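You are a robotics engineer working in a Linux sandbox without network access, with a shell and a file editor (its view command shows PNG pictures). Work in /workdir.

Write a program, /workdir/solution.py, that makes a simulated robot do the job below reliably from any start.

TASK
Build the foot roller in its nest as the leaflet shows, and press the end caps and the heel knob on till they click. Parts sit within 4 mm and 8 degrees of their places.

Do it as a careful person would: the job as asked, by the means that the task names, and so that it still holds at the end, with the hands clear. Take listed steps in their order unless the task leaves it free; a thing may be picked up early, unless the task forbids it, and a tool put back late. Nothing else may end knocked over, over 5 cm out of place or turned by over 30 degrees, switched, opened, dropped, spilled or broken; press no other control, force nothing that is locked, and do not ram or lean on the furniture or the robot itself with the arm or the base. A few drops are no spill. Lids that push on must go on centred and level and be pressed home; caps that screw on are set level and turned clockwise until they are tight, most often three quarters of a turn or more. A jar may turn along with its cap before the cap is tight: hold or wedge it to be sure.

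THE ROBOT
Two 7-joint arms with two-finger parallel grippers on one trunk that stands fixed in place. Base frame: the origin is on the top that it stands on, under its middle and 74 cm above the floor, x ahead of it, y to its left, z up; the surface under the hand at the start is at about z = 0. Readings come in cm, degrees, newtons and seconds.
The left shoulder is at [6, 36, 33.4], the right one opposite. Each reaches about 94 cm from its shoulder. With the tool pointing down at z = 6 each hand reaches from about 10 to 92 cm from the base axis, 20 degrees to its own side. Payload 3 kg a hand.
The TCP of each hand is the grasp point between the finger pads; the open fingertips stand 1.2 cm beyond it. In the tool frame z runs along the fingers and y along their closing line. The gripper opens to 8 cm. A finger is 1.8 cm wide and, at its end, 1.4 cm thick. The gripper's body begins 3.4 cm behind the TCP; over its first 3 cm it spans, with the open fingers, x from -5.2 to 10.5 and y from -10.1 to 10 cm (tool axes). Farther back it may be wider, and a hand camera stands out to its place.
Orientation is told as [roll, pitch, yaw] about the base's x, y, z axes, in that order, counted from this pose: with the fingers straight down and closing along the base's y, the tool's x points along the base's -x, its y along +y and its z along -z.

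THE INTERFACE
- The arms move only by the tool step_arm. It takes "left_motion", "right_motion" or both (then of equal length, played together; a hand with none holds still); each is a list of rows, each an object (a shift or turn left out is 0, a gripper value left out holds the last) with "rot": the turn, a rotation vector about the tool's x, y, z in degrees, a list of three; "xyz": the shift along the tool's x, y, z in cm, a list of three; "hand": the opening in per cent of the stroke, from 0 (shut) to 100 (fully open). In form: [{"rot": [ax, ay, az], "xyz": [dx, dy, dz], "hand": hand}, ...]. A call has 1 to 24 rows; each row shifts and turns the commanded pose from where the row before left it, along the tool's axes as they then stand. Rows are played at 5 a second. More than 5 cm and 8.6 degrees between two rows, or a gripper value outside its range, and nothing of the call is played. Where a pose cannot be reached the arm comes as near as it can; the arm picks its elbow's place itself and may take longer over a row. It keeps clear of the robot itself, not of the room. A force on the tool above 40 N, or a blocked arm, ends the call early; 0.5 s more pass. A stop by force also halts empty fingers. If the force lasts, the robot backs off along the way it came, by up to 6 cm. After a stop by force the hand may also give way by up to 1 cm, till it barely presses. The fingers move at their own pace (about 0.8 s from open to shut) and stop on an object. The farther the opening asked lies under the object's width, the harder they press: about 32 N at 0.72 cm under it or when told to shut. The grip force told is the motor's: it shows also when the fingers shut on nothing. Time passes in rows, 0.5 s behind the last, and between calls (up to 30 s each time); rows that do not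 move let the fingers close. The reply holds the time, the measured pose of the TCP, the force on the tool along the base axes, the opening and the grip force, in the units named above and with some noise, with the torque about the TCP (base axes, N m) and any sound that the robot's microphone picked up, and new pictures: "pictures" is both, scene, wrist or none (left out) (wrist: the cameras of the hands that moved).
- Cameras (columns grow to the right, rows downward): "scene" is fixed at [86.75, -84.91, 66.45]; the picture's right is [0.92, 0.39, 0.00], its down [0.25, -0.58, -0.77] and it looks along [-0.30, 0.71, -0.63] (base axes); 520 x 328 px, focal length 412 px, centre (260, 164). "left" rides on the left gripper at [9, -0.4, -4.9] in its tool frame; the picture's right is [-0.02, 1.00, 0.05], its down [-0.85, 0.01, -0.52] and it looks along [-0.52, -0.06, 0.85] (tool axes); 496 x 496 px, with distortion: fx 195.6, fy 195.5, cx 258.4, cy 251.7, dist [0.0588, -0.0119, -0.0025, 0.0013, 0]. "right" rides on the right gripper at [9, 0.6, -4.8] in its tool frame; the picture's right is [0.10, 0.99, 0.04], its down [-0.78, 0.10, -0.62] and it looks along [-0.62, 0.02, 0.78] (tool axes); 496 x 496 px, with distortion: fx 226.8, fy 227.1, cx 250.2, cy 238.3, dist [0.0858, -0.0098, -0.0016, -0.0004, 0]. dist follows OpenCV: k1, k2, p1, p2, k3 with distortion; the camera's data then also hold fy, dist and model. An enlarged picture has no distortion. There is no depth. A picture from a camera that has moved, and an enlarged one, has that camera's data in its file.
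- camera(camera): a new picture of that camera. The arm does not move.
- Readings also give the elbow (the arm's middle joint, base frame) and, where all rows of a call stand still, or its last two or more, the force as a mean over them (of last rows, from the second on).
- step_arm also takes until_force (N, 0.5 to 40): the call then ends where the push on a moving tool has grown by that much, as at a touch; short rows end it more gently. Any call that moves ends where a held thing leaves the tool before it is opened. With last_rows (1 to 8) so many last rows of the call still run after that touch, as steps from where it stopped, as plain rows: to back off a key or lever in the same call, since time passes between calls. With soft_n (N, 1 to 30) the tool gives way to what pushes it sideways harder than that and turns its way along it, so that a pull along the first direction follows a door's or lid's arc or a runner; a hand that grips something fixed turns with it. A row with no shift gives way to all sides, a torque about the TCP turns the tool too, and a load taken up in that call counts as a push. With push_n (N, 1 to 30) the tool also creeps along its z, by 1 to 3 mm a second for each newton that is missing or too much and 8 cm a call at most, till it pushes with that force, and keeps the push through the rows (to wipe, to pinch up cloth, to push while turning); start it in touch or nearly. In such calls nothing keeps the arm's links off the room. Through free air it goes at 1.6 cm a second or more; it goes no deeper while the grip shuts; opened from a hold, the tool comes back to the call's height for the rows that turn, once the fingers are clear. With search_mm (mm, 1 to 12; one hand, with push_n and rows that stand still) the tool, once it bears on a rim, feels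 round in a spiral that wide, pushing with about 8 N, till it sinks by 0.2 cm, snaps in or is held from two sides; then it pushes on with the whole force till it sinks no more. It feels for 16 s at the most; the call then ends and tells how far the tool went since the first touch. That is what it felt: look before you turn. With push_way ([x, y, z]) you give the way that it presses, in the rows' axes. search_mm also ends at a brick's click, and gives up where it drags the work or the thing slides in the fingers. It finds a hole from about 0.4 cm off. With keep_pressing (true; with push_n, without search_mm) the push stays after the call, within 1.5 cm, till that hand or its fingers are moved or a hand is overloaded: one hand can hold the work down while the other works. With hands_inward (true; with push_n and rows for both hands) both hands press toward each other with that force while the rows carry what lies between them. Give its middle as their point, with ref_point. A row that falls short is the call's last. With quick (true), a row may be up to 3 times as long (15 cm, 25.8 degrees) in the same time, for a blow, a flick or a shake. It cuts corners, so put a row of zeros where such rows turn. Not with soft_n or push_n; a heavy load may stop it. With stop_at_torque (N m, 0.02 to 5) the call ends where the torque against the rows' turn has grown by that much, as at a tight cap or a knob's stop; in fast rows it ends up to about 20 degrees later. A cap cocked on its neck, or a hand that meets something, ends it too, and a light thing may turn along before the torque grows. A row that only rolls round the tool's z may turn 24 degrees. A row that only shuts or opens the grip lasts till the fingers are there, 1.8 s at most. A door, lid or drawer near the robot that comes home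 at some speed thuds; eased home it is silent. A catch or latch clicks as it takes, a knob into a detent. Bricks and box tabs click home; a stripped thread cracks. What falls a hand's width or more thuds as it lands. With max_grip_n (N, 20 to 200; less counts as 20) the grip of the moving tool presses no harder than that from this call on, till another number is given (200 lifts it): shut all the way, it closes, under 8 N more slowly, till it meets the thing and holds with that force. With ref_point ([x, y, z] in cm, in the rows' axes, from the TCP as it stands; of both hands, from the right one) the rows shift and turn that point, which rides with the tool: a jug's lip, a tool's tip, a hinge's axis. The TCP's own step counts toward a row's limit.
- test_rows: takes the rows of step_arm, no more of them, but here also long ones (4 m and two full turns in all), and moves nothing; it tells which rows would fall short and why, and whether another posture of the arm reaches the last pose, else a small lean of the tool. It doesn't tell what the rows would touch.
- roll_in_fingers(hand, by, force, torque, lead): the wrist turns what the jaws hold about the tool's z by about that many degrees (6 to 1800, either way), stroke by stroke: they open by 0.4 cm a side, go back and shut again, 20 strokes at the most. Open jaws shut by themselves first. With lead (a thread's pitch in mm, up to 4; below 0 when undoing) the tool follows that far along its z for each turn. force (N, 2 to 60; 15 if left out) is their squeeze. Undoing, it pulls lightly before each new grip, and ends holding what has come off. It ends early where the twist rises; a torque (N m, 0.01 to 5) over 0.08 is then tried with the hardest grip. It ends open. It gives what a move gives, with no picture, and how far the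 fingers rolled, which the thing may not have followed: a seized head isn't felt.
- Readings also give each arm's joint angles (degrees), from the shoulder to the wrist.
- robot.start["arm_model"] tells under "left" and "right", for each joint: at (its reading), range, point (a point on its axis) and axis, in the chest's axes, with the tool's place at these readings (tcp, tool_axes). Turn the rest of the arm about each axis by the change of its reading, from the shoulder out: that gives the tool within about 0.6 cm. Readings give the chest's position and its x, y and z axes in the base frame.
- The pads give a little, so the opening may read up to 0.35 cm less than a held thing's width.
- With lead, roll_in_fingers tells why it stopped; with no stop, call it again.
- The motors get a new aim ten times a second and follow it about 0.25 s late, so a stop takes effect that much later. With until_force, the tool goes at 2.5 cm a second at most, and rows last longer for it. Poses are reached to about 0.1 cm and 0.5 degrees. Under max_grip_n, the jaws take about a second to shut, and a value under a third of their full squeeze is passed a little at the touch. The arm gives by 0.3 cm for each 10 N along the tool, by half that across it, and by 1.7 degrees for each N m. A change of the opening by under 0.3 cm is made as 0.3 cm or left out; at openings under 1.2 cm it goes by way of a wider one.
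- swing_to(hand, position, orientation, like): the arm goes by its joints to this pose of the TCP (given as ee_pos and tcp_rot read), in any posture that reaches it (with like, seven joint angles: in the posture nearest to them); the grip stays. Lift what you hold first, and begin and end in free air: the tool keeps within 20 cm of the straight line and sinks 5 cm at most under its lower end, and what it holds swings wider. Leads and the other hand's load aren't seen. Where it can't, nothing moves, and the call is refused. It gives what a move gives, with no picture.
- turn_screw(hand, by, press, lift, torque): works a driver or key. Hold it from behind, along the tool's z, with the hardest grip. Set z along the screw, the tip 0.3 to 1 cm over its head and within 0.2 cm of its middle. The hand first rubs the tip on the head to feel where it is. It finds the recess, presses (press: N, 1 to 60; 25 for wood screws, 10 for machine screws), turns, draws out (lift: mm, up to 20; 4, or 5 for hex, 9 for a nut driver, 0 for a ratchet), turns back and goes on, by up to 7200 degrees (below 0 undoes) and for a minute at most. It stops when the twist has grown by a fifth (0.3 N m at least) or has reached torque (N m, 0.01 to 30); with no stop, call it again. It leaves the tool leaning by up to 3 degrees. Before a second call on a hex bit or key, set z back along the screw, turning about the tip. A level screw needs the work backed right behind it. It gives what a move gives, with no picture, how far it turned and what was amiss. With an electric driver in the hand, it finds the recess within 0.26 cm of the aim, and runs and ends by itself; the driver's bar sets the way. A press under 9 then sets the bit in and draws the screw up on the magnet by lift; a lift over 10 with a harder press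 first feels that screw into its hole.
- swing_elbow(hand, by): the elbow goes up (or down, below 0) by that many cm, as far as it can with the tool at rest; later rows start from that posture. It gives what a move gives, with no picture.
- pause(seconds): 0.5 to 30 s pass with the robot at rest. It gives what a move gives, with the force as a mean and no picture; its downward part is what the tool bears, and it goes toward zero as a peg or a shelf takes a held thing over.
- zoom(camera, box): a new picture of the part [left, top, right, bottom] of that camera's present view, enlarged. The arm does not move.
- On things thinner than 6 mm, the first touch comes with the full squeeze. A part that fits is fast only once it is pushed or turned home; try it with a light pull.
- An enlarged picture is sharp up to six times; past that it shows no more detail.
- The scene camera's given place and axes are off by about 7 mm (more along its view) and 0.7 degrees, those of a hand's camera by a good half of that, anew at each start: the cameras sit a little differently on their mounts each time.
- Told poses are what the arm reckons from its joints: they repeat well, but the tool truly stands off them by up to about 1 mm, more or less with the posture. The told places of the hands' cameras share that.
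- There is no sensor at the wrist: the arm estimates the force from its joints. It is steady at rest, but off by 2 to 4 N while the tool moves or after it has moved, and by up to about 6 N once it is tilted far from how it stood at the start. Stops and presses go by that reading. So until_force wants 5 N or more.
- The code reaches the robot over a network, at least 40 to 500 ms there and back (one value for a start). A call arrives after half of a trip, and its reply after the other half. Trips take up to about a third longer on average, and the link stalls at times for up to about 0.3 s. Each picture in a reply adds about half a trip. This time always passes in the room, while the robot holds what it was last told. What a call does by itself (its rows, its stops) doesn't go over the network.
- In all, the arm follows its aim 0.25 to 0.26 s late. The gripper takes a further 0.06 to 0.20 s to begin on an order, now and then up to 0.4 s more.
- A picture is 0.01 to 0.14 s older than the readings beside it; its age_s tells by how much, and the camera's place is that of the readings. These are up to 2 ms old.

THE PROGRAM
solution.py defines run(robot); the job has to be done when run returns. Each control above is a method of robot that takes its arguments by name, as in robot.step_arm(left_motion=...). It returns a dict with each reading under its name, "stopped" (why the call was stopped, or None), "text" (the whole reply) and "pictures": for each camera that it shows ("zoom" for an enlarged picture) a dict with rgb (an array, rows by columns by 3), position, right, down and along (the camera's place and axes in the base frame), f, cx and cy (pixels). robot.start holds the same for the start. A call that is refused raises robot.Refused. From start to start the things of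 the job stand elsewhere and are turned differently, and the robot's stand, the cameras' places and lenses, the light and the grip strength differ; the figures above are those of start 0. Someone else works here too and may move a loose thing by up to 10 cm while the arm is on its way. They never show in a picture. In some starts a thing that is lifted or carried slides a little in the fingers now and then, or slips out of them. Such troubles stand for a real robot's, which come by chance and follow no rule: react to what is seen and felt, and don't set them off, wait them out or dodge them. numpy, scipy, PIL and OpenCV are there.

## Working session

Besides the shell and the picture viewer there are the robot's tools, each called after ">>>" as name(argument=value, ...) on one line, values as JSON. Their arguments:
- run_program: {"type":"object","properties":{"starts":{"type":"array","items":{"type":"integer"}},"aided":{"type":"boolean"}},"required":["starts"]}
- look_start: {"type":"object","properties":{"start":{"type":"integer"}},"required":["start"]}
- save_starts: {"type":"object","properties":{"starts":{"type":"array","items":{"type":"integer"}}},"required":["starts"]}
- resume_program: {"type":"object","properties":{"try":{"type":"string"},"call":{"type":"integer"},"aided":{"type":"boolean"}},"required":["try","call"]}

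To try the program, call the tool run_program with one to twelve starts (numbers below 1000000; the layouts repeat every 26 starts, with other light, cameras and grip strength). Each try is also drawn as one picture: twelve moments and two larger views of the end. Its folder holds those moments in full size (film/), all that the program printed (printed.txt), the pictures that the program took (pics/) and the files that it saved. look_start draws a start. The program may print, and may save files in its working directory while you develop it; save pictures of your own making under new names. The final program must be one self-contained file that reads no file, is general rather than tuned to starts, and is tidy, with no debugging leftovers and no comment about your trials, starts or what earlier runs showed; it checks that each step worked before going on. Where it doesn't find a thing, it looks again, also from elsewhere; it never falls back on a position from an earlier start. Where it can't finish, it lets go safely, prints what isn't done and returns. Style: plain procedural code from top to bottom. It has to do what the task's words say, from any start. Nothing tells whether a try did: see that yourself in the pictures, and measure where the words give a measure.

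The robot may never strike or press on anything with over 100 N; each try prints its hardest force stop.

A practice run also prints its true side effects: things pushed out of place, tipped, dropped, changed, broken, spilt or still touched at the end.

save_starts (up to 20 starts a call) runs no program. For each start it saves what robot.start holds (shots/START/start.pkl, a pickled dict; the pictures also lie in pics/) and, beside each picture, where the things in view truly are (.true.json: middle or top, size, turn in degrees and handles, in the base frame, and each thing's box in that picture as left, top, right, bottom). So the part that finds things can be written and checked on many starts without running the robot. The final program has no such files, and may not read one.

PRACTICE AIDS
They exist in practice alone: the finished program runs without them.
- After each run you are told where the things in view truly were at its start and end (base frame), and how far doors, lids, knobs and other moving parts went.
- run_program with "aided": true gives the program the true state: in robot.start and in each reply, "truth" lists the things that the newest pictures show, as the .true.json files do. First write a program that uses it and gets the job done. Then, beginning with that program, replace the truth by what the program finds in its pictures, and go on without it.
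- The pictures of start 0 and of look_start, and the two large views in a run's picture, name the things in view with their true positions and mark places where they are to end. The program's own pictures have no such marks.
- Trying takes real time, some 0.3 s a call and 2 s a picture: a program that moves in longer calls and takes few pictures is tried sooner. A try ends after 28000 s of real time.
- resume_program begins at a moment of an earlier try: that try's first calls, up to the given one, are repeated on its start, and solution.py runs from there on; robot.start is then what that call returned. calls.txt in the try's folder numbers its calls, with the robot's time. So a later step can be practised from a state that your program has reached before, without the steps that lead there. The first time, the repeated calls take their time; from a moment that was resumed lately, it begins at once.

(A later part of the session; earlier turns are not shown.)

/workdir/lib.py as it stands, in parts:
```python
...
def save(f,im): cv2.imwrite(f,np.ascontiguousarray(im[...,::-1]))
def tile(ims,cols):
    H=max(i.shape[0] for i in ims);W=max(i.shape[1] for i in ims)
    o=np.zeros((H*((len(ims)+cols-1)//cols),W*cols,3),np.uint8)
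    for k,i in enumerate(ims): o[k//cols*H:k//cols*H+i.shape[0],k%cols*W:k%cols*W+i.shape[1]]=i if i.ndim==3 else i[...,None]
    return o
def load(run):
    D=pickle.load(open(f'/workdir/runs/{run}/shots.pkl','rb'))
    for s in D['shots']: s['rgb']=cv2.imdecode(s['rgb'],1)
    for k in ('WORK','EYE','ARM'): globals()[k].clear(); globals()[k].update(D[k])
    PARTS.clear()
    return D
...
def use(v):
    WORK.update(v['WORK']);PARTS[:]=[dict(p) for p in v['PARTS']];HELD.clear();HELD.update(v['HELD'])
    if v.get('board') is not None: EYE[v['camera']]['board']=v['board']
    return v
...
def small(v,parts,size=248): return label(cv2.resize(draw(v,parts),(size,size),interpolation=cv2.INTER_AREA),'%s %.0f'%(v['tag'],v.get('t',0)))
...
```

```bash
cd /workdir && s(){ awk -v a=$2 -v b=$3 '$1>a&&$1<b' runs/041_start$1/log.txt | sed -E 's/ +/ /g; s/\[ /[/g' | cut -c1-125; echo; }; s 15 770 812; s 19 400 440; s 13 630 664 | grep "closed\|lower\|inspect"; s 16 540 580 | grep "closed\|lower\|inspect"; python3 - <<'EOF'
exec(open('lib.py').read())
ims=[]
for r,tag,ts in(('13','tip',(432,733,1030)),('15','tip',(887,)),('17','held',(378,)),('19','held',(376,)),('13','held',(430,))):
    D=load('041_start'+r)
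    for t in ts:
        v=use(min((v for v in D['shots'] if v['tag']==tag),key=lambda v:abs(v['t']-t)));ims.append(small(v,[v['fit']] if tag=='held' else [],240))
save('v/a.png',tile(ims,4))
EOF
```

```text
 776.0 inspect teal 0.77 [-0.19 0.02 -0.12] [0.7 -0. 2.7] guess err None 3.22
 776.0 refit 0.95 [-0.06 0.04 -0.01] 0.05
 781.5 lowered -1.98 [-6.03 -1.99 2.87] [1.1 -0.9 1.6]
 784.4 let go teal [-6.04 -1.51 2.88] h90 d-0 s0.77
 794.1 !! stopped in row 13 (right hand): the force on the tool passed its limit at 40 N (the readings are from after the sto
 794.1 closed up [-0.05 -0.04 -0.07] [1.08 -0.8 1. ]
 797.5 fetch brown [6.39 -30.23 1.72] h91 d3 s0.63 ('right', [-16, 22, 0, 132, 0, 25, -102], [0.0, 0.0, -1.0], 4.66) None 0.8
 802.8 close right brown [6.43 -30.33 1.73] h95 d-0 s0.89 err None
 809.2 grip 3.2 3.26 36.5 [0.6 -0.3 2. ] [0.01 -0.02 -0.07]

 406.8 survey right ('brown', 'teal') (-4, -25) [('brown', 4), ('teal', 4)]
 406.8 fetch teal [-14.08 -18.41 1.7 ] h83 d-1 s0.89 ('right', [13, 17, 0, 144, 0, 20, -84], [0.0, 0.0, -1.0], 4.61) None 0.8
 420.5 close right teal [-14.02 -18.35 1.67] h80 d0 s0.71 err None
 426.6 !! stopped in row 1 (right hand): the force on the tool passed its limit at 40 N (the readings are from after the stop
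 426.6 grip 3.21 3.21 33.1 [0.1 -0.3 0.1] [-0.05 0.06 0.03]
 437.0 inspect teal 0.82 [-0.11 -0.03 -0.13] [0.1 -0. 4.7] guess err None 3.21
 437.0 refit 0.97 [-0.08 -0.09 0.02] 0.07

 654.0 inspect teal 0.84 [-0.06 -0.01 -0.1 ] [0.2 0. 4.1] guess err None 3.31
 657.9 lowered -4.37 [0.08 -4.41 6.19] [0.7 -0.2 2.2]
 569.1 inspect teal 0.79 [-0.02 0.03 -0.09] [0.1 -0. 3.5] guess err None 3.39
 572.1 lowered -4.37 [0.1 -4.35 6.09] [1.4 -1.5 1.6]
 578.2 lowered -4.47 [-0.04 -4.42 2.76] [0.5 0.1 3.1]
```

View /workdir/v/a.png

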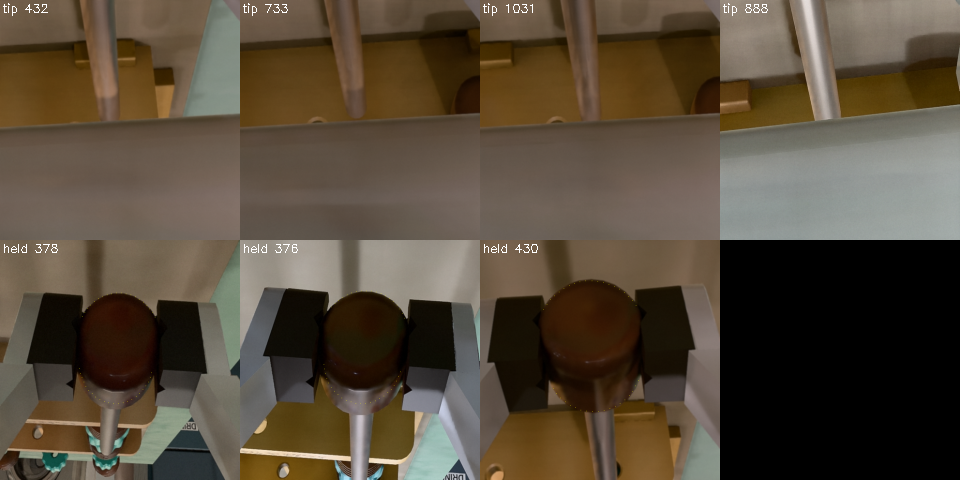

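```bash
cd /workdir && cat build.sh && wc -l src/*.py solution.py && cat src/1_core.py src/2_see.py
```

```text
#!/bin/bash
# ./build.sh dev | final
cd /workdir
if [ "$1" = final ]; then cat src/[0-9]_*.py | grep -v '#D$' | sed 's/#F //' > solution.py
else cat src/[0-9]_*.py src/dbg.py $2 > solution.py; fi
python3 -m py_compile solution.py && wc -l solution.py
   478 src/1_core.py
   159 src/2_see.py
   152 src/3_frame.py
   320 src/4_parts.py
   373 src/5_handle.py
   317 src/6_job.py
    39 src/dbg.py
    26 src/e10.py
    11 src/e11.py
    36 src/e7.py
    12 src/e8.py
     8 src/e9.py
  1838 solution.py
  3769 total
"""Builds the foot roller: three rows of rollers with their axles, the end caps, the heel knob.

Lengths are in cm and angles in degrees. Work coordinates have their origin on the board under
the middle of the frame's middle row, x away from the knob's socket and y toward the side from
which the axles go in. They are scaled with the kit, so that the rows lie 6 apart.
"""
from itertools import chain, islice, product

import cv2
import numpy as np
from scipy.ndimage import gaussian_filter, gaussian_filter1d
from scipy.spatial.transform import Rotation

X, Y, Z = np.eye(3)
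HANDS = ("left", "right")
OTHER = {"left": "right", "right": "left"}
SIDE = {"left": 1, "right": -1}

# The kit, in work coordinates.
ROWS = (6.0, 0.0, -6.0)
WALL_IN, WALL_OUT, WALL_TOP, WALL_LOW = 5.958, 7.131, 4.068, 2.314
HOLE_Z, ROLLER_Z, TABLE_Z = 2.95, 2.75, -0.5
ROLLER_LENGTH, AXLE_TIP = 2.895, 16.8
SOCKET = np.array([-11.817, 0.0, 2.325])
HOLDER = np.array([-14.0, 35.3, 1.3])
FRAME_BOXES = np.array(
    [((-14.21, -6, 0), (9.07, 6, 1.017)), ((-13.2, -1.4, 0), (-10.4, 1.4, SOCKET[2]))]
    + [((x0, y, 0), (9.08, y + WALL_OUT - WALL_IN, top)) for y in (-WALL_OUT, WALL_IN)
       for x0, top in ((-14.27, WALL_LOW), (-8.95, 3.3), (-8.33, WALL_TOP))]
    + [((x + dx, -6, 0), (x + dx + 0.12, 6, 1.923)) for x in ROWS for dx in (-1.71, 1.59)])
BOARD_BOXES = np.array(
    [((-19.8, -35.8, -1), (11, 38.8, 0)), ((-15.5, -8.3, 0), (10.2, 8.3, 0.7)),
     ((-15.2, 34.1, 0), (-12.8, 36.5, 1.3))]
    + [((x - 1.4, 33.8, 0), (x + 1.4, 36.8, 0.3)) for x in (6.3, 0.4, -5.5)]
    + [((x - 1.1, y - 0.5, 0), (x + 1.1, y + 0.5, 1.6))
       for x in (-9.3, -13.2, -17.1) for y in (15.5, 24.2)])
LEAFLET_WIDTH, LEAFLET_SLANT, LEAFLET_LEAN = 41.0, 30.0, 31.0

# Each part is turned about its axis: convex pieces, given as (place along the axis, radius).
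# A part's centre is where it is gripped. The axis points to the tip, the bore or the peg.
BALL = [(-1.75 * np.cos(t), 1.75 * np.sin(t)) for t in np.linspace(0.1, 3.04, 16)]
SHAPES = {
    "brown": [[(-1.447, 1.7), (1.447, 1.7)]],
    "teal": [[(-1.447, 1.66), (1.447, 1.66)]],
    "axle": [[(-1.03, 0.6), (-0.9, 0.88), (-0.6, 1.05), (1.02, 1.05)],
             [(1.02, 0.36), (AXLE_TIP - 0.7, 0.36), (AXLE_TIP, 0.12)]],
    "cap": [[(-1.05, 0.6), (-0.92, 0.88), (-0.62, 1.05), (1.05, 1.05)]],
    "knob": [BALL, [(1.6, 0.7), (2.0, 1.05), (2.45, 1.15)], [(2.45, 0.55), (3.4, 0.55), (3.55, 0.42)]],
}

COLOURS = ("brown", "teal")
PATTERN = (("brown", "teal", "teal", "brown"),
           ("teal", "brown", "brown", "teal"),
           ("brown", "teal", "teal", "brown"))
GRIP_DEPTH = {"brown": 0.45, "teal": 0.45, "axle": 0.35, "cap": 0.6, "knob": 0.15}
STORES = {"brown": (-4, -25), "teal": (-4, -25), "axle": (-8, 21), "cap": (-4, 39), "knob": (-4, 39)}
STAGES = ((2, 15), (2, 22), (-2, 28), (2, -14), (-9, -14), (-4, -26))
LEANS = [(-25, 0), (0, 25), (15, 0), (0, -25), (0, 0), (-20, 30), (-20, -30), (25, 25), (25, -25)]
NUDGES = ((0, 0, 0), (0, 0, 0.25), (0, 0, -0.25), (0, 0, 0), (0.25, 0, 0), (-0.25, 0, 0), (0, 0, 0.6))
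COUNT = {"brown": 6, "teal": 6, "axle": 3, "cap": 3, "knob": 1}
HOVER = 5.0   # the height from which a hand comes down
SLACK = 0.25  # how much closer to things than planned a load may be brought, once it is held
GIVE_UP = 4   # after so many failed grips, a thing is no longer counted as a part
SURE = 0.4    # the least score at which a part counts as seen

NOW = {}      # the latest readings
ARM = {}      # each arm's joints
ORDERED = {}  # the pose that each hand was last told to take
EYE = {}      # each hand camera's mount and its correction
WORK = {}     # where the frame and the leaflet stand
HELD = {}     # what each hand holds, in tool coordinates
PARTS = []    # the parts seen so far, in base coordinates
MISSED = []   # the grips that have failed: the part's place, the tool's axes and how much that counts against it


# ---------------------------------------------------------------- geometry

def norm(v):
    return np.linalg.norm(v, axis=-1)


def unit(v):
    return v / (norm(v)[..., None] + 1e-12)


def turn(axis, degrees=1.0):
    return Rotation.from_rotvec(np.radians(degrees) * np.asarray(axis)).as_matrix()


def angle(a, b):
    return np.degrees(np.arccos(np.clip(unit(a) @ unit(b), -1, 1)))


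def basis(axis, up):
    """Axes with x along axis and z as near to up as can be."""
    across = unit(np.cross(up + [1e-6, 2e-6, 0], axis))
    return np.c_[axis, across, np.cross(axis, across)]


def circle_round(axis):
    turns = np.linspace(0, 2 * np.pi, 40, endpoint=False)
    return np.c_[np.cos(turns), np.sin(turns)] @ basis(axis, Z).T[1:]


def to_base(point):
    return WORK["origin"] + WORK["scale"] * np.asarray(point, float) @ WORK["axes"].T


def to_work(point):
    return (point - WORK["origin"]) @ WORK["axes"] / WORK["scale"]


def heading_of(way):
    x, y, _ = way @ WORK["axes"]
    return np.degrees(np.arctan2(y, x))


def tool_axes(heading, lean=0.0, roll=0.0):
    """Fingers down with the camera toward heading; a lean over 0 lowers the camera."""
    return WORK["axes"] @ turn(Z, heading) @ turn(X, roll) @ turn(Y, lean) @ np.diag([1.0, -1, -1])


def note(reply):
    heard = str(reply.get("heard", ""))
    NOW.update(reply, clicks=NOW.get("clicks", 0) + ("snap" in heard or "click" in heard))
    if reply.get("stopped") or heard: log("   !!", str(reply.get("stopped")).replace("the force on the tool changed by as much as was asked; the commanded pose now lies on the row's line, as far along as the tool got", "touch"), heard) #D
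    return reply


def pose(hand):
    tilt = Rotation.from_euler("xyz", NOW[hand + "_tcp_rot"], degrees=True).as_matrix()
    return np.array(NOW[hand + "_ee_pos"], float), tilt @ np.diag([-1.0, 1, -1])


def joints(hand):
    """The arm's joint angles; a shoulder that has turned over is told as the same posture, right way round."""
    q = np.array(NOW[hand + "_joint angles"], float)
    if abs(q[2]) > 90:
        q[:3] = q[0] - np.copysign(180, q[0]), -q[1], q[2] - np.copysign(180, q[2])
    return q


def opening(hand):
    return NOW[hand + "_grip_width"]


def force(hand):
    return np.array(NOW[hand + "_wrist_force"], float)


def carried(part, place, axes):
    """A part given in tool coordinates, in base coordinates."""
    return dict(part, centre=place + axes @ part["centre"], axis=axes @ part["axis"])


def in_tool(part, place, axes):
    return dict(part, centre=(part["centre"] - place) @ axes, axis=part["axis"] @ axes)


def pieces(kind):
    return [WORK["scale"] * np.array(piece) for piece in SHAPES[kind]]


def width_of(kind):
    return 2 * pieces(kind)[0][:, 1].max()


def girth(load):
    """How thick a load is between the fingers: it may lie askew, and an axle may be held by its shaft."""
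    if load["kind"] == "axle" and norm(load["centre"]) > 1.8:
        return 0.72
    return 2 * (abs(pieces(load["kind"])[0]) @ [abs(load["axis"][1]), norm(load["axis"][::2])]).max()


# ---------------------------------------------------------------- the arms

def load_arms(start):
    for hand in HANDS:
        arm = {key: np.array(value, float) for key, value in start["arm_model"][hand].items()}
        arm["point"] += start["chest position"]
        arm["tcp"] += start["chest position"]
        arm["axis"] = unit(arm["axis"])
        arm["tool_axes"] = Rotation.from_matrix(arm["tool_axes"].T).as_matrix()
        ARM[hand], ORDERED[hand] = arm, pose(hand)


def forward(hand, q):
    """The tool's place and axes, and each joint's point and axis, at joint angles q."""
    arm = ARM[hand]
    turns = Rotation.from_rotvec(np.radians(q - arm["at"])[:, None] * arm["axis"]).as_matrix()
    total, shift, points, ways = np.eye(3), np.zeros(3), [], []
    for point, way, step in zip(arm["point"], arm["axis"], turns):
        points.append(total @ point + shift)
        ways.append(total @ way)
        total = total @ step
        shift = points[-1] - total @ point
    return total @ arm["tcp"] + shift, total @ arm["tool_axes"], np.array(points), np.array(ways)


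def solve(hand, place, axes, q):
    """Joint angles near q for a pose, well inside their ranges and with the elbow up, or None."""
    low = ARM[hand]["range"][:, 0] + [10, 8, 10, 32, 10, 6, 5]
    high = ARM[hand]["range"][:, 1] - [10, 8, 10, 8, 10, 6, 5]
    upright = np.array([0, 0, 1e-5, 0, 1e-6, 0, 0])
    q = np.array(q, float)
    for _ in range(60):
        at, stand, points, ways = forward(hand, q)
        error = np.r_[place - at, 20 * Rotation.from_matrix(axes @ stand.T).as_rotvec()]
        jacobian = np.radians(np.c_[np.cross(ways, at - points), 20 * ways])
        over = np.clip(q, low, high) - q
        limit = 0.01 * (over != 0)
        damping = np.diag(limit + upright + 2e-5 + 1e-4 * min(error @ error, 30))
        step = np.linalg.solve(jacobian @ jacobian.T + damping,
                               jacobian @ error + limit * over - upright * q)
        q += step * 20 / max(20, abs(step).max())
        if abs(step).max() < 0.1:
            break
    return q if norm(error) + 0.05 * abs(over).max() < 0.15 else None


def postures(hand, place, axes):
    """The postures that reach a pose, the most upright one first."""
    out = place - 21 * axes[:, 2] - ARM[hand]["point"][0]
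    if norm(out) > 81:
        return []
    azimuth = np.degrees(np.arctan2(out[1], out[0]))
    yaw = np.degrees(np.arctan2(-axes[0, 1], axes[1, 1]))
    wrist = (SIDE[hand] * (yaw - azimuth) + 225) % 360 - 225
    found = [solve(hand, place, axes, [-SIDE[hand] * azimuth, 30, 0, 110, 0, 40, last])
             for last in (wrist, wrist - 360, wrist + 360) if -245 < last < 155]
    return sorted((q for q in found if q is not None and abs(q[2]) < 30 and abs(q[4]) < 85), key=lambda q: abs(q[2]))


# ---------------------------------------------------------------- keeping clear

def part_balls(part):
    """Balls (x, y, z, radius) that stand for a part."""
    balls = []
    for piece in pieces(part["kind"]):
        first, last = piece[0, 0], piece[-1, 0]
        along = np.linspace(first, last, 12) if last - first > 5 else [(first + last) / 2]
        balls += [(*(part["centre"] + t * part["axis"]), 1.05 * piece[:, 1].max()) for t in along]
    return np.array(balls)


def hand_balls(hand, place, axes, width, load=None):
    """Balls for a gripper and its load."""
    half = width / 2
    balls = [(x, side * (half + y), z, 0.25) for x in (-0.65, 0.65) for side in (-1, 1)
             for y, z in ((0.25, 0.95), (1.15, 0.9), (1.2, -0.4))]
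    balls += [(0, side * (half + 1.4), -2.2, 1.1) for side in (-1, 1)]
    balls += [(0, y, z, radius) for y in np.linspace(-8.2, 8.2, 9) for z, radius in ((-5.5, 2.6), (-8.5, 3))]
    balls += [(x, y, -3.9, 0.7) for x in (-1.5, 1.5) for y in (-9.8, 9.8)]
    balls += [(-4.5, y, z, 1.1) for y in (-1, 1) for z in (-4.6, -7.2)]
    balls += [(0, 0, -13.5, 5), (0, 0, -18, 5.2), (0, 0, -24, 5.2), (6, 0, -8.5, 1.8)]
    balls += [(*(EYE[hand]["place"] - 1.6 * EYE[hand]["axes"][:, 2]), 2.8)]
    balls = np.vstack([balls] + ([part_balls(load)] if load else []))
    return np.c_[place + balls[:, :3] @ axes.T, balls[:, 3]]


def arm_balls(hand, q):
    """Balls for the elbow, the forearm and the wrist."""
    _, _, points, ways = forward(hand, q)
    elbow, wrist, left = points[3], points[5], ways[5]
    back = ways[4] * np.sign(ways[4] @ (elbow - wrist))
    return np.array([(*(elbow + 4.5 * ways[3]), 7), (*(elbow - 4.5 * ways[3]), 7), (*(wrist + 29 * back), 7),
                     (*(wrist + 20 * back + left), 6.5), (*(wrist + 10 * back + 7 * left), 5),
                     (*(wrist + 8 * left), 5.6), (*wrist, 5.8), (*(wrist + points[6]) / 2, 5.2)])


def body_balls(hand, q):
    place, axes = forward(hand, q)[:2]
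    return np.r_[hand_balls(hand, place, axes, opening(hand), HELD.get(hand)), arm_balls(hand, q)]


def box_gap(excess):
    return norm(np.maximum(excess, 0)) + np.minimum(excess.max(-1), 0)


def ball_gap(balls, others):
    return (norm(balls[:, None, :3] - others[:, :3]) - balls[:, None, 3] - others[:, 3]).min()


def leaflet_gap(points):
    front, along, up = np.moveaxis((points - WORK["leaflet"][0]) @ WORK["leaflet"][1], -1, 0)
    cos, sin = np.cos(np.radians(LEAFLET_LEAN)), np.sin(np.radians(LEAFLET_LEAN))
    return np.max([front * cos + up * sin, abs(along) - LEAFLET_WIDTH / 2 - 1,
                   up - LEAFLET_SLANT * cos, -front - 20], 0) - 0.4 - 0.04 * up.clip(0, 26)


def kit_gap(points):
    local, boxes = to_work(points)[..., None, :], np.r_[FRAME_BOXES, BOARD_BOXES]
    return WORK["scale"] * box_gap(np.maximum(boxes[:, 0] - local, local - boxes[:, 1])).min(-1)


def clearance(balls):
    """The least gap between balls and the table, the kit, the leaflet and the robot's feet."""
    points = balls[:, :3]
    gaps = [WORK["scale"] * (to_work(points)[:, 2] - TABLE_Z), kit_gap(points), leaflet_gap(points)]
    for part in PARTS:
        along = (points - part["centre"]) @ part["axis"]
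        out = norm(points - part["centre"] - along[:, None] * part["axis"])
        for piece in pieces(part["kind"]):
            beyond = np.maximum(piece[0, 0] - along, along - piece[-1, 0])
            gaps.append(box_gap(np.c_[beyond, out - piece[:, 1].max()]))
    feet = [(0, 0, z, 7 if z < 10 else 3.5) for z in range(0, 70, 3)]
    feet += [(*ARM[hand]["point"][0, :2], z, radius) for hand in HANDS
             for z, radius in ((0, 10), (7, 8), (14, 7), (21, 7.5), (33, 11))]
    return min((np.min(gaps, 0) - balls[:, 3]).min(), ball_gap(balls, np.array(feet)))


def reach(hand, poses, width, margin=0.0, beside=None):
    """Joint angles at the first pose, from which the arm passes through all poses, or None."""
    def free(balls, gap):
        return clearance(np.vstack(balls)) > gap and (beside is None or ball_gap(np.vstack(balls), beside) > 2)

    if not free([hand_balls(hand, place, axes, width) for place, axes in poses], margin):
        return None
    for first in postures(hand, *poses[0]):
        path = [first]
        for place, axes in poses[1:]:
            q = solve(hand, place, axes, path[-1])
            if q is None or abs(q - path[-1]).max() > 60:
                break
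            path.append(q)
        if len(path) == len(poses) and free([arm_balls(hand, q) for q in path], max(margin, 1)):
            return first
    return None


# ---------------------------------------------------------------- moving

def twist(stand, axes):
    return Rotation.from_matrix(stand.T @ axes).as_rotvec(degrees=True)


def rows_along(hand, poses):
    return [{"xyz": ((place - start) @ stand).tolist(), "rot": twist(stand, axes).tolist()}
            for (start, stand), (place, axes) in zip([ORDERED[hand]] + poses, poses)]


def between(first, last, share):
    return first[0] + share * (last[0] - first[0]), first[1] @ turn(twist(first[1], last[1]), share)


def line_to(hand, place, axes, count):
    return [between(ORDERED[hand], (place, axes), (i + 1) / count) for i in range(count)]


def play(robot, ways, **options):
    """Moves one hand or both through their poses, one pose a row; tells whether nothing stopped them."""
    rows = {hand + "_motion": rows_along(hand, way) for hand, way in ways.items()}
    stopped = note(robot.step_arm(**rows, **options))["stopped"]
    if stopped and "force" not in stopped:
        note(dict(robot.pause(seconds=1), stopped=stopped))
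    ORDERED.update({hand: pose(hand) if stopped else way[-1] for hand, way in ways.items()})
    return not stopped


def glide(robot, hand, place, axes=None, step=2.0, **options):
    """A short straight move, by step each row; tells whether the tool got there."""
    start, stand = ORDERED[hand]
    axes = stand if axes is None else axes
    count = int(min(max(norm(place - start) / step, norm(twist(stand, axes)) / 6), 23)) + 1
    free = play(robot, {hand: line_to(hand, place, axes, count)}, **options)
    short = norm(pose(hand)[0] - place) > 0.4
    if free and norm(pose(hand)[0] - place) > 0.25: log("   glide off", hand, (pose(hand)[0] - place) @ WORK["axes"], force(hand) @ WORK["axes"]) #D
    if short and norm(force(hand)) < 5:
        ORDERED[hand] = pose(hand)
    return free and not short


def set_jaws(robot, hand, width):
    note(robot.step_arm(**{hand + "_motion": [{"hand": float(np.clip(width / 0.08, 0, 100))}]}))


def routes(hand, goal):
    """Ways to the goal posture that keep clear of everything, the shortest first: poses, each with its posture.

    Only close to its two ends may a way pass as near to things as those ends lie, and only
    close to its start as near to the ends of the joints' ranges. A load is carried well away
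    from the table's edge, if that can be done.
    """
    start, other = joints(hand), body_balls(OTHER[hand], joints(OTHER[hand]))
    ends = np.array([forward(hand, q)[0] for q in (start, goal)])

    def gap(balls):
        return min(clearance(balls), ball_gap(balls, other) - 1)

    def hand_gap(place, axes):
        return gap(hand_balls(hand, place, axes, opening(hand), HELD.get(hand)))

    hand_gaps = np.array([hand_gap(*forward(hand, q)[:2]) for q in (start, goal)]) - 0.2
    arm_gaps = np.array([gap(arm_balls(hand, q)) for q in (start, goal)]) - 0.3
    ahead, aside = WORK["axes"][:, 0], SIDE[hand] * WORK["axes"][:, 1]
    detours = sorted((up * Z + out * ahead + back * aside
                      for up, out, back in product((0, 1.5, 3, 7, 14, 24), (0, 9, 20), (0, 15, -10))), key=norm)
    inward = min(to_work(ends)[:, 0].mean() + 2, norm(ends[1] - ends[0]) / 2.5)
    if hand in HELD and inward > 1:
        detours = [up * Z - inward * ahead for up in (0, 1.5, 3)] + detours
    shares = np.linspace(0, 1, 4 + int(max(abs(goal - start).max() / 8, norm(ends[1] - ends[0]) / 2)))
    arch = [(share, np.sin(np.pi * share)) for share in shares]
    gate = [(0, 0), (0, 0.3), (0, 0.6)] + [(share, 1) for share in shares] + [(1, 0.6), (1, 0.3), (1, 0)]
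    for margin, detour, stops in product((2.0, 1.0), detours, (arch, gate)):
        path = []
        for share, out in stops:
            q = start + share * (goal - start)
            place, axes = ends[0] + share * (ends[1] - ends[0]) + out * detour, forward(hand, q)[1]
            away = margin * norm(place - ends)
            if hand_gap(place, axes) < min(margin, *(hand_gaps + 0.15 * away)):
                break
            solved = solve(hand, place, axes, q) if share or out else None
            if solved is not None or share > 0.25 or norm(place - forward(hand, q)[0]) > 4:
                q = solved
            if q is None or gap(arm_balls(hand, q)) < min(margin, *(arm_gaps + 0.02 * away)):
                break
            path.append((place, axes, q))
        else:
            yield path


def stretches(hand, path):
    """A route in rows that start and stop softly, cut into calls: the poses of each, and the posture at its end."""
    step = 1.8 if hand in HELD else 2.8
    rows = np.cumsum([0] + [max(norm(b[0] - a[0]) / step, norm(twist(a[1], b[1])) / 5, 1e-6)
                            for a, b in zip(path, path[1:])])
    even = np.linspace(0, 1, int(rows[-1]) + 3)[1:]
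    stops = np.interp(even - 0.09 * np.sin(2 * np.pi * even), rows / rows[-1], range(len(path))) * (1 - 1e-9)
    for stretch in np.array_split(stops, len(stops) // 24 + 1):
        poses = [between(path[int(stop)], path[int(stop) + 1], stop % 1) for stop in stretch]
        yield poses, path[round(stretch[-1])][2]


def follow(robot, hand, goal, replans=2):
    """Leads the tool to where a posture has it; tells whether it got there.

    Where the robot foresees that it would fall short, another route is tried. The elbow sags on
    a long way, so it is raised after each stretch.
    """
    for path in islice(routes(hand, goal), 0, 60, 3):
        for count, (poses, q) in enumerate(stretches(hand, path)):
            ORDERED[hand] = pose(hand)
            tried = robot.test_rows(**{hand + "_motion": rows_along(hand, poses)})
            if hand + " hand would fall short" in tried:
                log("   would fall short", hand, count, len(poses), joints(hand).round(), goal.round(), tried[hand + " hand would fall short"]) #D
                if count:
                    return replans > 0 and follow(robot, hand, goal, replans - 1)
                break
            if not play(robot, {hand: poses}):
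                return False
            for sag in (22, 45):
                if abs(joints(hand)[2]) > abs(q[2]) + sag:
                    before = joints(hand) #D
                    note(robot.swing_elbow(hand=hand, by=20))
                    if abs(before[2]) > 50: log("   swung", hand, before.round(), joints(hand).round()) #D
        else:
            ORDERED[hand] = pose(hand)
            if abs(joints(hand) - goal).max() > 35 or norm(pose(hand)[0] - path[-1][0]) > 0.3 or clearance(arm_balls(hand, joints(hand))) < 2: log("   posture", hand, goal.round(), joints(hand).round(), pose(hand)[0] - poses[-1][0], clearance(arm_balls(hand, joints(hand)))) #D
            return norm(pose(hand)[0] - path[-1][0]) < 1
    log("   no route", hand, joints(hand).round(), goal.round()) #D
    return False


def park(robot, hand):
    out = to_base([10, 45 * SIDE[hand], 0]) - ARM[hand]["point"][0]
    q = np.array([-SIDE[hand] * np.degrees(np.arctan2(out[1], out[0])) - 50, -28, 0, 150, 0, 58, -45])
    return norm(forward(hand, q)[0] - pose(hand)[0]) < 3 or follow(robot, hand, q)


def travel(robot, hand, goal):
    """Parks the other arm and leads this one to the goal: straight there, or else by way of its own parking place."""
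    if not park(robot, OTHER[hand]) and not (park(robot, hand) and park(robot, OTHER[hand])):
        return False
    if follow(robot, hand, goal):
        return True
    return not NOW["stopped"] and park(robot, hand) and follow(robot, hand, goal)


# ---------------------------------------------------------------- pictures

def as_view(picture, camera):
    """A picture with its camera's axes, and the hands as they stood, since they hide things."""
    axes = Rotation.from_matrix(np.c_[picture["right"], picture["down"], picture["along"]]).as_matrix()
    view = dict(picture, camera=camera, told=(np.array(picture["position"], float), axes),
                hands={hand: (*pose(hand), opening(hand)) for hand in HANDS})
    return corrected(view, EYE[camera]["error"] if camera in EYE else np.zeros(6))


def corrected(view, error):
    place, axes = view["told"]
    return dict(view, place=place + axes @ error[:3], axes=axes @ turn(error[3:]))


def load_eyes(start):
    for hand in HANDS:
        view, (place, axes) = as_view(start["pictures"][hand], hand), pose(hand)
        EYE[hand] = dict(view, place=(view["place"] - place) @ axes, axes=axes.T @ view["axes"],
                         error=np.zeros(6))


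def project(view, points):
    x, y, z = np.moveaxis((points - view["place"]) @ view["axes"], -1, 0)
    z = np.maximum(z, 0.4 * np.hypot(x, y) + 1e-6)
    x, y = x / z, y / z
    if view.get("dist") is not None:
        k1, k2, p1, p2, k3 = view["dist"]
        r = x * x + y * y
        gain = 1 + r * (k1 + r * (k2 + r * k3))
        x, y = (x * gain + 2 * p1 * x * y + p2 * (r + 2 * x * x),
                y * gain + 2 * p2 * x * y + p1 * (r + 2 * y * y))
    return np.stack([view["f"] * x + view["cx"], view.get("fy", view["f"]) * y + view["cy"]], -1)


def sample(image, pixels):
    grid = pixels.reshape(len(pixels), -1, 2).astype(np.float32)
    values = cv2.remap(image, grid, None, cv2.INTER_LINEAR, borderMode=cv2.BORDER_REPLICATE)
    return values.reshape(pixels.shape[:-1] + image.shape[2:]).astype(float)


def unhidden(points, eye, boxes):
    """Which points the eye sees past all boxes."""
    ray = eye - points + 1e-9
    clear = np.ones(points.shape[:-1], bool)
    for low, high in boxes:
        a, b = (low + 0.02 - points) / ray, (high - 0.02 - points) / ray
        enter, leave = np.minimum(a, b).max(-1), np.maximum(a, b).min(-1)
        clear &= (enter > leave) | (leave < 0) | (enter > 1)
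    return clear


def past_hands(points, eye, hands, camera):
    clear = np.ones(points.shape[:-1], bool)
    for hand, (place, axes, width) in hands.items():
        boxes = [((-2.1, -10.3, -11), (2.1, 10.3, -3.2))]
        for inner, outer, tip in ((-0.05, 1.55, 1.2), (0.6, 2.8, -0.6)):
            boxes += [((-0.97, width / 2 + inner, -4), (0.97, width / 2 + outer, tip)),
                      ((-0.97, -width / 2 - outer, -4), (0.97, -width / 2 - inner, tip))]
        if hand != camera:
            boxes += [((-5.3, -2.2, -10), (11.6, 2.2, -3.8)), ((-5, -5, -30), (5, 5, -10))]
        clear &= unhidden((points - place) @ axes, (eye - place) @ axes, np.array(boxes))
    return clear


def in_picture(view, pixels):
    return ((pixels > 2) & (pixels < np.array(view["rgb"].shape[1::-1]) - 3)).all(-1)


def in_sight(view, points):
    return in_picture(view, project(view, points)) & past_hands(points, view["place"], view["hands"], view["camera"])


def snap(robot, hand, balls=None):
    """A picture from a hand's camera: all that it sees, or enlarged round balls (x, y, z, radius)."""
    eye, (place, axes) = EYE[hand], pose(hand)
    size = len(eye["rgb"])
    middle, half = np.full(2, size / 2), size / 2
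    if balls is not None:
        points = (balls[:, :3] - place) @ axes - eye["axes"] @ eye["error"][:3]
        rims = project(eye, np.vstack([point + radius * circle_round(unit(point - eye["place"]))
                                       for point, radius in zip(points, balls[:, 3])])).clip(0, size)
        half = np.clip(0.5 * np.ptp(rims, axis=0).max(), size / 11, size / 2)
        middle = np.clip((rims.min(0) + rims.max(0)) / 2, half, size - half)
    box = [int(round(v)) for v in (*(middle - half), *(middle + half))]
    return as_view(robot.zoom(camera=hand, box=box)["pictures"]["zoom"], hand)


def lookout(hand, target, headings, leans, distances):
    """A posture from which the hand's camera has the target ahead of its fingers, or None."""
    for distance, heading, lean in product(distances, headings, leans):
        axes = tool_axes(heading, *lean)
        eye = target - distance * axes @ [-0.45, 0, 0.89]
        q = reach(hand, [(eye - axes @ EYE[hand]["place"], axes)], 8, margin=2)
        if q is not None:
            return q
    return None


def plan_view(view, origin, axes, xs, ys):
    """The picture laid on a plane, as logarithms of its colours, and where it shows the plane."""
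    points = origin + xs[:, None, None] * axes[:, 0] + ys[:, None] * axes[:, 1]
    return np.log(sample(view["rgb"], project(view, points)) + 6), in_sight(view, points)


# ---------------------------------------------------------------- finding the frame and the leaflet

def best_fit(views, origin, yaws, cell, spread, rate):
    """Tries places within spread of origin, and yaws; rate judges them by the tints of rectangles."""
    count, margin = int(spread / cell), int(45 / cell)
    grid = cell * np.arange(-count - margin, count + margin + 1)
    tints = 0
    for view in views:
        colour, seen = plan_view(view, origin, np.eye(3), grid, grid)
        red, green, blue = np.moveaxis(colour, -1, 0)
        tints += np.dstack([(green - red).clip(-0.05, 0.25), (red - blue).clip(0.2, 1), seen]) * seen[..., None]
    found = []
    for yaw in yaws:
        spin = cv2.getRotationMatrix2D((count + margin,) * 2, -float(yaw), 1)
        sums = cv2.integral(cv2.warpAffine(tints, spin, tints.shape[:2]))

        def corner(x, y):
            i, j = margin + int(x / cell), margin + int(y / cell)
            return sums[i:i + 2 * count, j:j + 2 * count]

        def mean(tint, *rectangles):
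            total = sum(corner(x0, y0) + corner(x1, y1) - corner(x0, y1) - corner(x1, y0)
                        for x0, x1, y0, y1 in rectangles)
            return total[..., ("green", "warm").index(tint)] / (total[..., 2] + 20)

        score = rate(mean)
        i, j = np.unravel_index(score.argmax(), score.shape)
        shift = cell * np.array([i - count - 0.5, j - count - 0.5, 0])
        found.append((score[i, j], origin + turn(Z, yaw) @ shift, turn(Z, yaw)))
    return max(found, key=lambda fit: fit[0])


def find_board(views):
    """The board on the green table, with the warm wood of the frame in its middle."""
    def rate(mean):
        outside = mean("green", (-23, -20, -37, 39), (11, 14, -37, 39), (-20, 11, -40, -37), (-20, 11, 39, 42))
        inside = mean("green", (-20, -17, -37, 39), (8, 11, -37, 39), (-17, 8, -37, -34), (-17, 8, 36, 39))
        bare = np.maximum(mean("warm", (-14, 9, -16, -10)), mean("warm", (-7, 9, 10, 30)))
        return np.maximum(outside - inside, 0) * (mean("warm", (-14, 9, -7, 7)) - bare)

    _, origin, axes = best_fit(views, np.array([55.0, -5, 0.5]), range(-90, 90, 2), 1.0, 30, rate)
    WORK.update(origin=origin, axes=axes, scale=1.0)


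def find_leaflet(views):
    """The leaflet's foot: a pale strip on the green table behind the board."""
    def rate(mean):
        around = mean("green", (0, 2.5, -20, 20), (-2.5, 0, -25, -21), (-2.5, 0, 21, 25))
        return around - mean("green", (-2.5, 0, -20.5, 20.5))

    yaws = np.arange(-24, 25) - heading_of(X)
    WORK["leaflet"] = best_fit(views, to_base([-35, 4, TABLE_Z]), yaws, 0.5, 13, rate)[1:]
```

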